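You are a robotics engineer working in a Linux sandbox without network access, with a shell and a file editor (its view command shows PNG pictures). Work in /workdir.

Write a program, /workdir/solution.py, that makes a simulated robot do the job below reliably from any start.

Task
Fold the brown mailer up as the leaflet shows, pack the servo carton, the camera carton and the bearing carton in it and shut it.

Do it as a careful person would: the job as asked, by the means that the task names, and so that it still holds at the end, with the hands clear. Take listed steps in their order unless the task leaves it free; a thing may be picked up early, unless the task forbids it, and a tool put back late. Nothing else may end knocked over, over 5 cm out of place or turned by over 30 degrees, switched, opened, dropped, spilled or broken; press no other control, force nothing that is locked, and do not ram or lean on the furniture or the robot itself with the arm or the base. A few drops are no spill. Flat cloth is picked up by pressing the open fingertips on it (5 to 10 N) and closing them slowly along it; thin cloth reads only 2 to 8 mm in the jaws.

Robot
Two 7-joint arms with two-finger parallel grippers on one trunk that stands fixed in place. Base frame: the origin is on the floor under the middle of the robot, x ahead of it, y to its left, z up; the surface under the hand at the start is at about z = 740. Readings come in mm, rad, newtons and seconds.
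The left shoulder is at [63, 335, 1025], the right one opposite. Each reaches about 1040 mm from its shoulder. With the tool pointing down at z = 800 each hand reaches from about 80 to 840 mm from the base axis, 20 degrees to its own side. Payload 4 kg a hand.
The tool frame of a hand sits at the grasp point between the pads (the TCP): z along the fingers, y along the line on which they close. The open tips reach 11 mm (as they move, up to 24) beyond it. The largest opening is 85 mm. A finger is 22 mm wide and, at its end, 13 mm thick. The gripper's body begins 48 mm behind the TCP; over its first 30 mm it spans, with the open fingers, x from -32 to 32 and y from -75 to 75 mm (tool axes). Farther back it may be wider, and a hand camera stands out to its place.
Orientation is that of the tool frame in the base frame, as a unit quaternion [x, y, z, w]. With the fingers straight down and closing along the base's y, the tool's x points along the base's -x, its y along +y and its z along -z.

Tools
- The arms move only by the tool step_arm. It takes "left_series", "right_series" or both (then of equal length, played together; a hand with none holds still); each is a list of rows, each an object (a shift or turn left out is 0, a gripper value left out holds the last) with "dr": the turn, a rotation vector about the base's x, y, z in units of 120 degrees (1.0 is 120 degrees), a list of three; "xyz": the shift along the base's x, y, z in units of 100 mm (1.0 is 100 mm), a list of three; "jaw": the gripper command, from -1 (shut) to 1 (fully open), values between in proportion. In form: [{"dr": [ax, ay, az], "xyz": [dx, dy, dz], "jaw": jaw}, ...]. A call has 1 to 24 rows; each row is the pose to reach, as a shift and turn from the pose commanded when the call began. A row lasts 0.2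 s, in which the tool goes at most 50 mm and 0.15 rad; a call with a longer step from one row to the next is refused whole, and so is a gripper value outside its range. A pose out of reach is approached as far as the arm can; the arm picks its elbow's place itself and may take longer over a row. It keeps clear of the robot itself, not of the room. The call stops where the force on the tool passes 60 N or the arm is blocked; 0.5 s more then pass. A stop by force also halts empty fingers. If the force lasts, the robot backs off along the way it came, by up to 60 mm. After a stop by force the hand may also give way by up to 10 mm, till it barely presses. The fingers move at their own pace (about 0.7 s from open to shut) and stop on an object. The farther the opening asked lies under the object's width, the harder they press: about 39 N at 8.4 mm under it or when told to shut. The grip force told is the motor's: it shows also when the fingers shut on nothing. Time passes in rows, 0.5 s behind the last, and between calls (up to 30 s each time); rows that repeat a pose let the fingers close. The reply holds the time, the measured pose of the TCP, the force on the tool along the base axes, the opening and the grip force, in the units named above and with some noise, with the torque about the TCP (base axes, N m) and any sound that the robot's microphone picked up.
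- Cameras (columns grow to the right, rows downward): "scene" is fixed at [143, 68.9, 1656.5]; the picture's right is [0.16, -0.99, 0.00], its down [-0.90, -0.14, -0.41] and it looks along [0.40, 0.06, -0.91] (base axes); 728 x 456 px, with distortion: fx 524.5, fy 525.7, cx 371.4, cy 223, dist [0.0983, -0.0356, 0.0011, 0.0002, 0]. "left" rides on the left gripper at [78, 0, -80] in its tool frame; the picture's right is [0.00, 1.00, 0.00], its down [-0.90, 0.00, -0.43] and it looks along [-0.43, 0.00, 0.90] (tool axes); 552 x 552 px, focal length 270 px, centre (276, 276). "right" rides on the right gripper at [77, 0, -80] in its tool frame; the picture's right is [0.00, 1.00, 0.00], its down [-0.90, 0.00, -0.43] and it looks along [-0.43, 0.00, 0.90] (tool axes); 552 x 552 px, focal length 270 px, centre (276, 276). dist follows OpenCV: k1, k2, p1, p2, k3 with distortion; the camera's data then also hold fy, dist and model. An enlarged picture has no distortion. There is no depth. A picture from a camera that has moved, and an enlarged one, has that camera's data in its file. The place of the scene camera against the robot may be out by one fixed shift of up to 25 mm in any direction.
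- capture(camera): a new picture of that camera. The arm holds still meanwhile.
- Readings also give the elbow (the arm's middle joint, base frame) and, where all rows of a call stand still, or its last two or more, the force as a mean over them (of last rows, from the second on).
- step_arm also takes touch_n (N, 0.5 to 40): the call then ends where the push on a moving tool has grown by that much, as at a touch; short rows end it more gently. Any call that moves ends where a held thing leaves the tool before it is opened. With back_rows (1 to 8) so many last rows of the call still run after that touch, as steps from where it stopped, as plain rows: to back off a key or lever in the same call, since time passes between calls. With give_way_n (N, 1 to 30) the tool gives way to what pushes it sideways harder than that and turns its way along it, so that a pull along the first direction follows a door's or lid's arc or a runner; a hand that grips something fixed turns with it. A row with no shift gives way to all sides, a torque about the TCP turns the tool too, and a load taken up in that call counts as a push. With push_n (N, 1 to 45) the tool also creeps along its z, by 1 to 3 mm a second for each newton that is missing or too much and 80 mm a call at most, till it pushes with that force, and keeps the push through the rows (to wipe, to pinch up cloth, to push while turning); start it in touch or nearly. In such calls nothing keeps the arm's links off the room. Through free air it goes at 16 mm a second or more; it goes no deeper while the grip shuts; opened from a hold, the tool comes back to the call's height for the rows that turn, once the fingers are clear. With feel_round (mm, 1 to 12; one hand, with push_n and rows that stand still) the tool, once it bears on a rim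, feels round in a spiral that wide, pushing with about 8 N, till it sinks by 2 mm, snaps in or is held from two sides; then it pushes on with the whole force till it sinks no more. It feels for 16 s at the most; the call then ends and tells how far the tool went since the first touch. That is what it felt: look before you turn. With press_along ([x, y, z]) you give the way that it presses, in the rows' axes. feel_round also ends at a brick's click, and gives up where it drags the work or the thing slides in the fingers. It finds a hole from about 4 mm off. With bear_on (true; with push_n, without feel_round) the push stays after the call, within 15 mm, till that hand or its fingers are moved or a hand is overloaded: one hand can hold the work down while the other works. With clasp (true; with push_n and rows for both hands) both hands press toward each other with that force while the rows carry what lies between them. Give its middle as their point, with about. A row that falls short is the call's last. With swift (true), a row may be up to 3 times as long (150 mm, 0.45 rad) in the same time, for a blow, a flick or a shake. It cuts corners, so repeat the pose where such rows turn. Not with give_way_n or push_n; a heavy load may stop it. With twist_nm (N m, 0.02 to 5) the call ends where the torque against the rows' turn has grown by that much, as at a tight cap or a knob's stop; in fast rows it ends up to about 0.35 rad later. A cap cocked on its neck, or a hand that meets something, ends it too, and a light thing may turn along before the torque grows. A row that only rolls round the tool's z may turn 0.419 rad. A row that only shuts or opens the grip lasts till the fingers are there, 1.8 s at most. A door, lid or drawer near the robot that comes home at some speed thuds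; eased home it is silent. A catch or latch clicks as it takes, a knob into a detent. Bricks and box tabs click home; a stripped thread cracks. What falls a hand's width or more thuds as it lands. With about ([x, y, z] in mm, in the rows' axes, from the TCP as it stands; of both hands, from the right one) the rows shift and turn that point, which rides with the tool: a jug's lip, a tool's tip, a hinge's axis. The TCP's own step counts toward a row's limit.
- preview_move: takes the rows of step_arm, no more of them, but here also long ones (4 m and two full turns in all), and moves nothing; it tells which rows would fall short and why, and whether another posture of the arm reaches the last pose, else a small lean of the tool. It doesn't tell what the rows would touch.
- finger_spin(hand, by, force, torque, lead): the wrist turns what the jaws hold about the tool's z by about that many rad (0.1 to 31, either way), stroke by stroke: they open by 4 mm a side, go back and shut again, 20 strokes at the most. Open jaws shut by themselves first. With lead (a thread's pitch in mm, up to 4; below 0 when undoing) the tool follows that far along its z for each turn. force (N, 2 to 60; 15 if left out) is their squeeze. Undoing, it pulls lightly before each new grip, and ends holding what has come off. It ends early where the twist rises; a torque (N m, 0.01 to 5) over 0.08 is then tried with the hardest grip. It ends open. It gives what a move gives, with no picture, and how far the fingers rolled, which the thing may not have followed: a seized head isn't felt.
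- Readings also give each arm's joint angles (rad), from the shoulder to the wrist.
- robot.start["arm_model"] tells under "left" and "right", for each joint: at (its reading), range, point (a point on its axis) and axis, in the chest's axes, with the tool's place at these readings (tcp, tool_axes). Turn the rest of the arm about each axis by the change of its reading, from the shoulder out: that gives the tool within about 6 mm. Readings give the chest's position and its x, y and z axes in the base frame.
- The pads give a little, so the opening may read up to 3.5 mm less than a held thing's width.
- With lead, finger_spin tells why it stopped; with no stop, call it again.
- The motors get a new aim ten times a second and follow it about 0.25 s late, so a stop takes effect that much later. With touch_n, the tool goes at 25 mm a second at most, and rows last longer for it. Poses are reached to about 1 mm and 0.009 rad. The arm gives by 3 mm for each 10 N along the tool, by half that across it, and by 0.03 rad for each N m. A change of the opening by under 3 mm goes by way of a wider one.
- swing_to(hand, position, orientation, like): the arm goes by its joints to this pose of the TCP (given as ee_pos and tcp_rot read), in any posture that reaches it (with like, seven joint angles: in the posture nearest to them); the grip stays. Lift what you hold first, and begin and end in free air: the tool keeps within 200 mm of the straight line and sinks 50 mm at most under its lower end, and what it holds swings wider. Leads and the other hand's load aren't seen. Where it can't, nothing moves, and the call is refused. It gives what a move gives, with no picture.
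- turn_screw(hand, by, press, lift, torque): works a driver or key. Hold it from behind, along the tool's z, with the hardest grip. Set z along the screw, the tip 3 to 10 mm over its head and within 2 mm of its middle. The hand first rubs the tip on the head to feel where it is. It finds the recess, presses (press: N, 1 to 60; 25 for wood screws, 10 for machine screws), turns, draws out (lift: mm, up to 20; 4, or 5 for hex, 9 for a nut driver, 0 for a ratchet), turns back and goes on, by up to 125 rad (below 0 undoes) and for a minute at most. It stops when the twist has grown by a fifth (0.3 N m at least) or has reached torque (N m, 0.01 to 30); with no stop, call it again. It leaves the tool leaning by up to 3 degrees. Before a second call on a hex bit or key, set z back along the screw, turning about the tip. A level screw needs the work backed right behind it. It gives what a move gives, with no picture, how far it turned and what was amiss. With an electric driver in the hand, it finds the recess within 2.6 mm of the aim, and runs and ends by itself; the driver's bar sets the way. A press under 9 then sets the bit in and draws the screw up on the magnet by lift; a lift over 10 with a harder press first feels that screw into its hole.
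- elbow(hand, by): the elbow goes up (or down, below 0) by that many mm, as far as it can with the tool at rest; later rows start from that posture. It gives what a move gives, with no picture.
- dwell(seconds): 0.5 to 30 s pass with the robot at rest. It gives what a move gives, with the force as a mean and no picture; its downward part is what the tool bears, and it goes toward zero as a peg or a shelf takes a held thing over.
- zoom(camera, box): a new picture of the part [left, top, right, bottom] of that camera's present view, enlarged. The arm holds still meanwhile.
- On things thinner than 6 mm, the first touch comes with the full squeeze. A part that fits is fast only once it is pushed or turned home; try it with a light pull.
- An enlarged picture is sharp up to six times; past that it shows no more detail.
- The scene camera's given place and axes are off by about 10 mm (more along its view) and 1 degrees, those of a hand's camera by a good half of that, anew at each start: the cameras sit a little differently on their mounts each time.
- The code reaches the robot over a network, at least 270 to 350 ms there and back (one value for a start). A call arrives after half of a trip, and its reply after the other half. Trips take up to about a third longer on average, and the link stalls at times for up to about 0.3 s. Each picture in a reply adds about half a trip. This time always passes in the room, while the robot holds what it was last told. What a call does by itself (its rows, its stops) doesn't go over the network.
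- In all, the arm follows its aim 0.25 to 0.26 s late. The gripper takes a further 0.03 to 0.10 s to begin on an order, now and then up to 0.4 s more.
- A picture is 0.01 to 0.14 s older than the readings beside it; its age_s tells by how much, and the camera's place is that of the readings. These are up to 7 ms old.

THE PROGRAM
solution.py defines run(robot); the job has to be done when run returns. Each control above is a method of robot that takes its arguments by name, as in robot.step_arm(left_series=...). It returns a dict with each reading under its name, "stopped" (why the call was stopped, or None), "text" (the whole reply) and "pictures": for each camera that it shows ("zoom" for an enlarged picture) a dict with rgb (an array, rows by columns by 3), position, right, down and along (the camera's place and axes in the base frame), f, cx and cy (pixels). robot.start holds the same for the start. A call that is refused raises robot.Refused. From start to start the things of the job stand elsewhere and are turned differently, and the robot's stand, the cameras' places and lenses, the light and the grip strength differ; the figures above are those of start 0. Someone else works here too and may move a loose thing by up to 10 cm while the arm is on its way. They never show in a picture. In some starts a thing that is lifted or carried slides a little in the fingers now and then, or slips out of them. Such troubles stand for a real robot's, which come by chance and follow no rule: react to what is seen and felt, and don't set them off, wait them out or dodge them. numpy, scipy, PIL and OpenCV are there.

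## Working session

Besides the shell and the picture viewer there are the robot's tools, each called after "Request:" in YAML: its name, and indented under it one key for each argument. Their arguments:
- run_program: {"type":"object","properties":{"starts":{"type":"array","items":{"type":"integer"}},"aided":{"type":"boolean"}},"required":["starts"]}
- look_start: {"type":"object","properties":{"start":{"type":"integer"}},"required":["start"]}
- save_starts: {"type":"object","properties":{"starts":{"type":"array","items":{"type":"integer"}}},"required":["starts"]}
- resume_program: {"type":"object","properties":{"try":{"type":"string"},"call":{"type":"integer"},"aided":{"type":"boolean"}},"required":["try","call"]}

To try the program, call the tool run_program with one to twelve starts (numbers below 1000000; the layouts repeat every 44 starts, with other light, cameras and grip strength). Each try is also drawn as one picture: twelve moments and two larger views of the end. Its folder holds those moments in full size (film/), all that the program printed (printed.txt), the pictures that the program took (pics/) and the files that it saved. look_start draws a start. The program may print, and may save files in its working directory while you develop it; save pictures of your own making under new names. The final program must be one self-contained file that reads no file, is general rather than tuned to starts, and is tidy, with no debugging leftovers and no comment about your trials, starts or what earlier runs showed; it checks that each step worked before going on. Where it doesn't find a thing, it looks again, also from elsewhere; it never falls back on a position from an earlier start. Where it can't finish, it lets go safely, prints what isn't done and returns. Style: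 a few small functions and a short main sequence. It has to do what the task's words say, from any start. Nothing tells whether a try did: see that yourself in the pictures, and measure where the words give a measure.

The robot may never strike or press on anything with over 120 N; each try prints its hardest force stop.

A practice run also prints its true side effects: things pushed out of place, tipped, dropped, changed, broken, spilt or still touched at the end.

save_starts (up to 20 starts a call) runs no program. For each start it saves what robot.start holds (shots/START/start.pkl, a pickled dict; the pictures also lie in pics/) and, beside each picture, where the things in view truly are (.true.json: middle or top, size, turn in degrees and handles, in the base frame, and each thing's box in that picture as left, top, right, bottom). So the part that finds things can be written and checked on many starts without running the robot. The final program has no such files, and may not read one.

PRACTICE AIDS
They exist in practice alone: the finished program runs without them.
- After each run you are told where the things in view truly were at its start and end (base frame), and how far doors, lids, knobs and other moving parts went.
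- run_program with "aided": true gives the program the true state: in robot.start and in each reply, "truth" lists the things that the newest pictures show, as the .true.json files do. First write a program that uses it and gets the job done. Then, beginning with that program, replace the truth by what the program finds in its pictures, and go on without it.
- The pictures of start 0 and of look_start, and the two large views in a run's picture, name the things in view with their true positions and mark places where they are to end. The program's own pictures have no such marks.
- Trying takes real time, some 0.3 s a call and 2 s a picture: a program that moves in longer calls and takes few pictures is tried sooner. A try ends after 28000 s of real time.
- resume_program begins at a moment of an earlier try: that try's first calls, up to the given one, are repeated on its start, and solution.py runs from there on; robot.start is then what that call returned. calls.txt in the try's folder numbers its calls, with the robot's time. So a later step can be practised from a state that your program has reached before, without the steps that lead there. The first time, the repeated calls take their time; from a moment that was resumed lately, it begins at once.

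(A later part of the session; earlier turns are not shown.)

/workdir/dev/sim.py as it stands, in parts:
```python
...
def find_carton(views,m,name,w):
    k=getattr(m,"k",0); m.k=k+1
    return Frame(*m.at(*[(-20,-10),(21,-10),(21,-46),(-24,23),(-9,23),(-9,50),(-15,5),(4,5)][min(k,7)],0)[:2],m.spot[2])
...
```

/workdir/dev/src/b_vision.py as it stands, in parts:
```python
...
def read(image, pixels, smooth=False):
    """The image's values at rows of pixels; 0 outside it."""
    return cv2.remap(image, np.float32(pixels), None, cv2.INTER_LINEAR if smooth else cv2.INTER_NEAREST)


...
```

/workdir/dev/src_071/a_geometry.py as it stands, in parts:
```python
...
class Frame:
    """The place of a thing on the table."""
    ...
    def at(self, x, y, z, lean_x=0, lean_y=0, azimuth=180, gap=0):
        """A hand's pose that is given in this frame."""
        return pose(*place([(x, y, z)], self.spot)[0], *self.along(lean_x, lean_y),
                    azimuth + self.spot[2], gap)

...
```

```bash
cd /workdir; cat dev/sim.py; cat dev/L dev/lg dev/pp.py; ls runs | tail -20
```

```text
"""Kinematic dry run of the program on all layouts: joint margins and arm-to-arm distance per step."""
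import sys,glob,os,pickle,json,multiprocessing as mp
os.environ['OMP_NUM_THREADS']='1'; os.environ['OPENBLAS_NUM_THREADS']='1'
sys.path.insert(0,'/workdir/dev'); os.chdir('/workdir')
import kin
exec(''.join(open(f).read() for f in sorted(glob.glob('dev/src/*.py'))))
cv2.setNumThreads(1)
ARMS={n:kin.Arm(n) for n in SIDE}
def spheres(name,q):
    x,T,P,A=ARMS[name].fk(q); z=T[:,2]; out=[]
    for a,b,r,n in ((P[1],P[3],65,8),(P[3],P[5],58,7),(P[5],x-z*167,50,4),(x-z*167,x-z*75,42,3)):
        out+=[np.r_[a+(b-a)*u,r] for u in np.linspace(0,1,n)]
    out+=[np.r_[x+T@v,r] for v,r in (((75,0,-90),25),((0,0,-25),20),((0,0,10),13))]
    return np.array(out)
def apart(ql,qr):
    a,b=spheres('left',ql),spheres('right',qr); d=np.linalg.norm(a[:,None,:3]-b[None,:,:3],axis=2)-a[:,None,3]-b[None,:,3]
    return d[:22,:22].min(),d.min()
def solve(arm,x,T,like):
    best=None
    for d7 in (0,):
        q=np.array(like,float); q[6]=np.clip(q[6]+d7,-3,3); q=arm.line(q,x,T,n=8); q=(q+np.pi)%(2*np.pi)-np.pi
        for _ in range(8):
            J=arm.jac(q)[2]; N=np.eye(7)-np.linalg.pinv(J)@J; q=arm.step(q+.5*N@(like-q),x,T,it=2)
        c=np.linalg.norm(q-like)+10*(abs(q)>arm.rng[:,1]).any()+np.linalg.norm(arm.fk(q)[0]-x)
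        if best is None or c<best[0]: best=c,q
    return best[1]
class Fake:
    class Refused(Exception): pass
    def __init__(s,start):
        s.q={n:np.array(start[n+'_joint angles']) for n in SIDE}; s.gap={n:85 for n in SIDE}; s.rec={}; s.key='start'; s.t=0; s.trace=[]
        s.start=dict(start)|s.reply()
    def reply(s):
        r={'stopped':None,'text':'click','clock':s.t}
        for n in SIDE:
            x,T,P,_=ARMS[n].fk(s.q[n]); r|={n+'_ee_pos':list(x),n+'_tcp_rot':list(Rotation.from_matrix(T).as_quat()),n+'_wrist_force':[0,0,0],n+'_opening':s.gap[n]+(10 if getattr(s,'rig',None) and s.gap[n]<=getattr(s,'hold',0) else 0),n+'_joint angles':list(s.q[n]),n+'_elbow':list(P[3])}
        return r
    def note(s,n,short):
        q=np.degrees(s.q[n]); m=np.minimum(q-np.degrees(ARMS[n].rng[:,0]),np.degrees(ARMS[n].rng[:,1])-q); P=ARMS[n].fk(s.q[n])[2]
        vals={'j%d'%(i+1):m[i] for i in range(7)}|{'sing':q[5],'elbow':P[3][2]-740,'short':-short}
        vals['arms'],vals['hands']=apart(s.q['left'],s.q['right'])
        r=s.rec.setdefault(s.key,{})
        for k,v in vals.items():
            k=k if k in('arms','hands') else n[0].upper()+k; r[k]=min(r.get(k,1e9),v)
        s.trace.append((s.key,n,q.round().astype(int),round(vals['arms'])))
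    def step_arm(s,left_series=None,right_series=None,**o):
        for n,series in (('left',left_series),('right',right_series)):
            if not series: continue
            arm=ARMS[n]; x0,T0,_,_=arm.fk(s.q[n])
            for row in series:
                x=x0+100*np.array(row.get('xyz',(0,0,0))); T=kin.rod(np.radians(120)*np.array(row.get('dr',(0,0,0))))@T0; q=s.q[n]
                for sub in (1,):
                    q=arm.line(q,x,T,n=1 if abs(q[5])>.6 else 3,it=2)
                    over=np.maximum(q-(arm.rng[:,1]-.35),0)+np.minimum(q-(arm.rng[:,0]+.35),0); over[3]=0
                    if over.any():
                        J=arm.jac(q)[2]; q=arm.step(q-.5*(np.eye(7)-np.linalg.pinv(J)@J)@over,x,T,it=2)
                s.q[n]=q; s.note(n,np.linalg.norm(arm.fk(q)[0]-x)); s.t+=.2
                if 'jaw' in row: s.gap[n]=(row['jaw']+1)*42.5
        s.t+=.9; return s.reply()
    def swing_to(s,hand,position,orientation,like=None):
        q=solve(ARMS[hand],np.array(position),Rotation.from_quat(orientation).as_matrix(),np.array(like)); q0=s.q[hand]
        dev=max(np.linalg.norm(ARMS[hand].fk(q0+u*(q-q0))[0]-(ARMS[hand].fk(q0)[0]*(1-u)+u*np.array(position))) for u in np.linspace(0,1,7))
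        r=s.rec.setdefault(s.key,{}); r['swing']=min(r.get('swing',0),-dev); r['like']=min(r.get('like',0),-np.degrees(abs(q-like).max())); s.trace.append((s.key,hand,'SWING',round(dev),np.degrees(q0).round(),np.degrees(q).round(),np.round(position)))
        s.q[hand]=q; s.note(hand,0); s.t+=3; return s.reply()
    def elbow(s,hand,by):
        arm=ARMS[hand]; q=s.q[hand]; x,T,P,_=arm.fk(q); z=P[3][2]+by
        for _ in range(30):
            e=z-arm.fk(q)[2][3][2]
            if abs(e)<3: break
            n=np.linalg.svd(arm.jac(q)[2])[2][-1]; g=(arm.fk(q+1e-3*n)[2][3][2]-arm.fk(q)[2][3][2])/1e-3
            q=arm.step(q+n*np.clip(e/g,-.1,.1),x,T,it=2)
        s.q[hand]=q; s.note(hand,0); s.trace.append((s.key,hand,'ELBOW',round(by),np.degrees(q).round())); s.t+=2; return s.reply()
    def dwell(s,seconds): s.t+=seconds; return s.reply()
def layouts():
    if not os.path.exists('dev/layouts.pk'):
        from v1 import start
        out=[]
        for n in range(44):
            s,T=start(n); M=T['brown mailer']; cams={k:Camera() for k in s['pictures']}
            views=[View(p,cams[k]) for k,p in s['pictures'].items()]
            m=Mailer(*M['centre'][:2],wrap(M['yaw']+90)); fit(views,m,list(cams.values()),(24,20,14,14,8,8,4,3,3)); learn_casts(views,m)
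            out.append(dict(start={k:v for k,v in s.items() if k!='pictures'},spot=m.spot,mat=mat_seen(views,m),cart={nm:(*T[nm+' carton']['centre'][:2],T[nm+' carton']['yaw']) for nm in CARTONS}))
        pickle.dump(out,open('dev/layouts.pk','wb'))
    return pickle.load(open('dev/layouts.pk','rb'))
Rig.view=lambda s,c:None
def look(rig,views,*a): pass
def confirm(hand,crease,usual,*a,**k): hand.rig.mailer.angles[crease]=usual
def seek_carton(*a): pass
def find_carton(views,m,name,w):
    k=getattr(m,"k",0); m.k=k+1
    return Frame(*m.at(*[(-20,-10),(21,-10),(21,-46),(-24,23),(-9,23),(-9,50),(-15,5),(4,5)][min(k,7)],0)[:2],m.spot[2])
Hand.check_grip=lambda s:None
def survey(rig):
    for hand in rig.hands: hand.swing(home(hand))
    for hand in rig.hands: views_around(hand)
    rig.mailer=Mailer(*rig.L['spot']); rig.table=Table(*rig.L['mat']); rig.cartons={k:Frame(*v) for k,v in rig.L['cart'].items()}
Hand.is_free=lambda s:True
if os.path.exists('dev/sim_patch.py'): exec(open('dev/sim_patch.py').read())
def dry(n,first=0,last=99):
    L=LAY[n]; robot=Fake(L['start']); rig=Rig(robot); rig.L=L; robot.rig=rig
    for k,(step,*args) in enumerate(sum(list_steps(rig).values(),[])[:last]):
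        robot.key='%d %s'%(k,step.__name__[:11])
        if 0<k<first:
            if k==6: rig.mailer.spot=rig.table.sides_place
            continue
        try: step(*args)
        except Failed as e: robot.rec.setdefault(robot.key,{})['FAIL']=-1; robot.why=str(e)
    return robot.rec,robot.t,rig.table.sides_place,robot.trace
LIM={'j1':15,'j2':15,'j3':15,'j4':4,'j5':15,'j6':12,'j7':15,'sing':20,'elbow':200,'short':-2,'arms':8,'hands':0,'swing':-25,'like':-10,'FAIL':0}
LAY=layouts()
if __name__=='__main__':
    a=(sys.argv[1] if len(sys.argv)>1 else '0:99').split(':'); ns=[int(v) for v in sys.argv[2:]] or range(44)
    with mp.Pool() as p: res=p.starmap(dry,[(n,int(a[0]),int(a[1])) for n in ns])
    pickle.dump(dict(zip(ns,res)),open('dev/sim.pk','wb'))
    for key in res[0][0]:
        if key.startswith('0 ') and int(a[0]): continue
        out=[]
        for k in sorted({k for r in res for k in r[0].get(key,{})}):
            bad=sorted((round(r[0][key][k]),n) for n,r in zip(ns,res) if r[0].get(key,{}).get(k,1e9)<LIM[k.lstrip('LR') if k!='FAIL' else k])
            if bad: out.append('%s(%d) %s'%(k,len(bad),' '.join('%d@%d'%b for b in bad[:3])))
        print(key,'|',' | '.join(out))
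    print('time',np.mean([r[1] for r in res]).round())
#!/bin/bash
# L RUN_start FROMSTEP [regex to drop]
awk -v p="STEP $2 " 'index($0,p){f=1} f' /workdir/runs/$1/log.txt | grep -vE "${3:-  fit|held-stop}" | sed -E 's/\[ *-?[0-9]+\.( +-?[0-9]+\.){6} *\]//g; s/ +/ /g; s/\[ /[/g; s/\(.in., array\(//; s/ t=.*//' | cut -c1-${W:-150}
#!/bin/bash
# lg RUNPREFIX [regex]
for d in $(ls -d /workdir/runs/$1* | sort -V); do echo "== $(basename $d)"; cut -c1-${W:-190} $d/log.txt | grep -E "${2:-.}"; done; date +%H:%M
exec(open('dev/ov.py').read().split("if __name__")[0])
cams={k:Camera() for k in ('left','right','scene')}; ims=[]
for a in sys.argv[1:]:
    r,ns=a.split(':')
    for n in ns.split(','):
        im=np.array(load_view(r,int(n),cams).picture['rgb']).copy(); cv2.putText(im,r+' '+n,(100,20),0,.6,(255,255,0),2); ims.append(im)
sheet(ims,min(len(ims),4 if len(ims)!=6 else 3))
im=Image.open('dev/s.png'); k=min(1,1500/im.width); im.resize((int(im.width*k),int(im.height*k)),Image.LANCZOS).save('dev/s.png')
071_start33
071_start34
071_start35
071_start39
071_start40
071_start41
071_start42
072_start1
072_start10
072_start11
072_start14
072_start2
072_start29
072_start3
072_start33
072_start4
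072_start5
072_start6
072_start8
073_start33
```

```bash
cd /workdir; python3 - <<'E'
import re
s=open('dev/sim.py').read()
a=s.index('def find_carton(views,m,name,w):'); b=s.index('Hand.check_grip')
s=s[:a]+'''def find_carton(views,m,name,w):
    k=getattr(m,"k",0); m.k=k+1
    return Frame(*m.at(*[(15,-12),(15,-12),(15,-47),(15,36),(15,36),(15,46),(-20,-2),(10,-2)][min(k,7)],0)[:2],m.spot[2])
'''+s[b:]
open('dev/sim.py','w').write(s)
E
time python3 dev/sim.py 16:21; dev/mk 0: fail=12
```

```text
16 put_in | Rj7(5) 0@16 5@3 7@41
17 slide_aside | 
18 put_in | Rj7(1) 5@38
19 slide_aside | 
20 put_in | Rj7(6) 6@1 6@34 7@4
time 259.0
1649 lines 00:04
real	0m34.371s
user	1m2.947s
sys	0m0.235s
```

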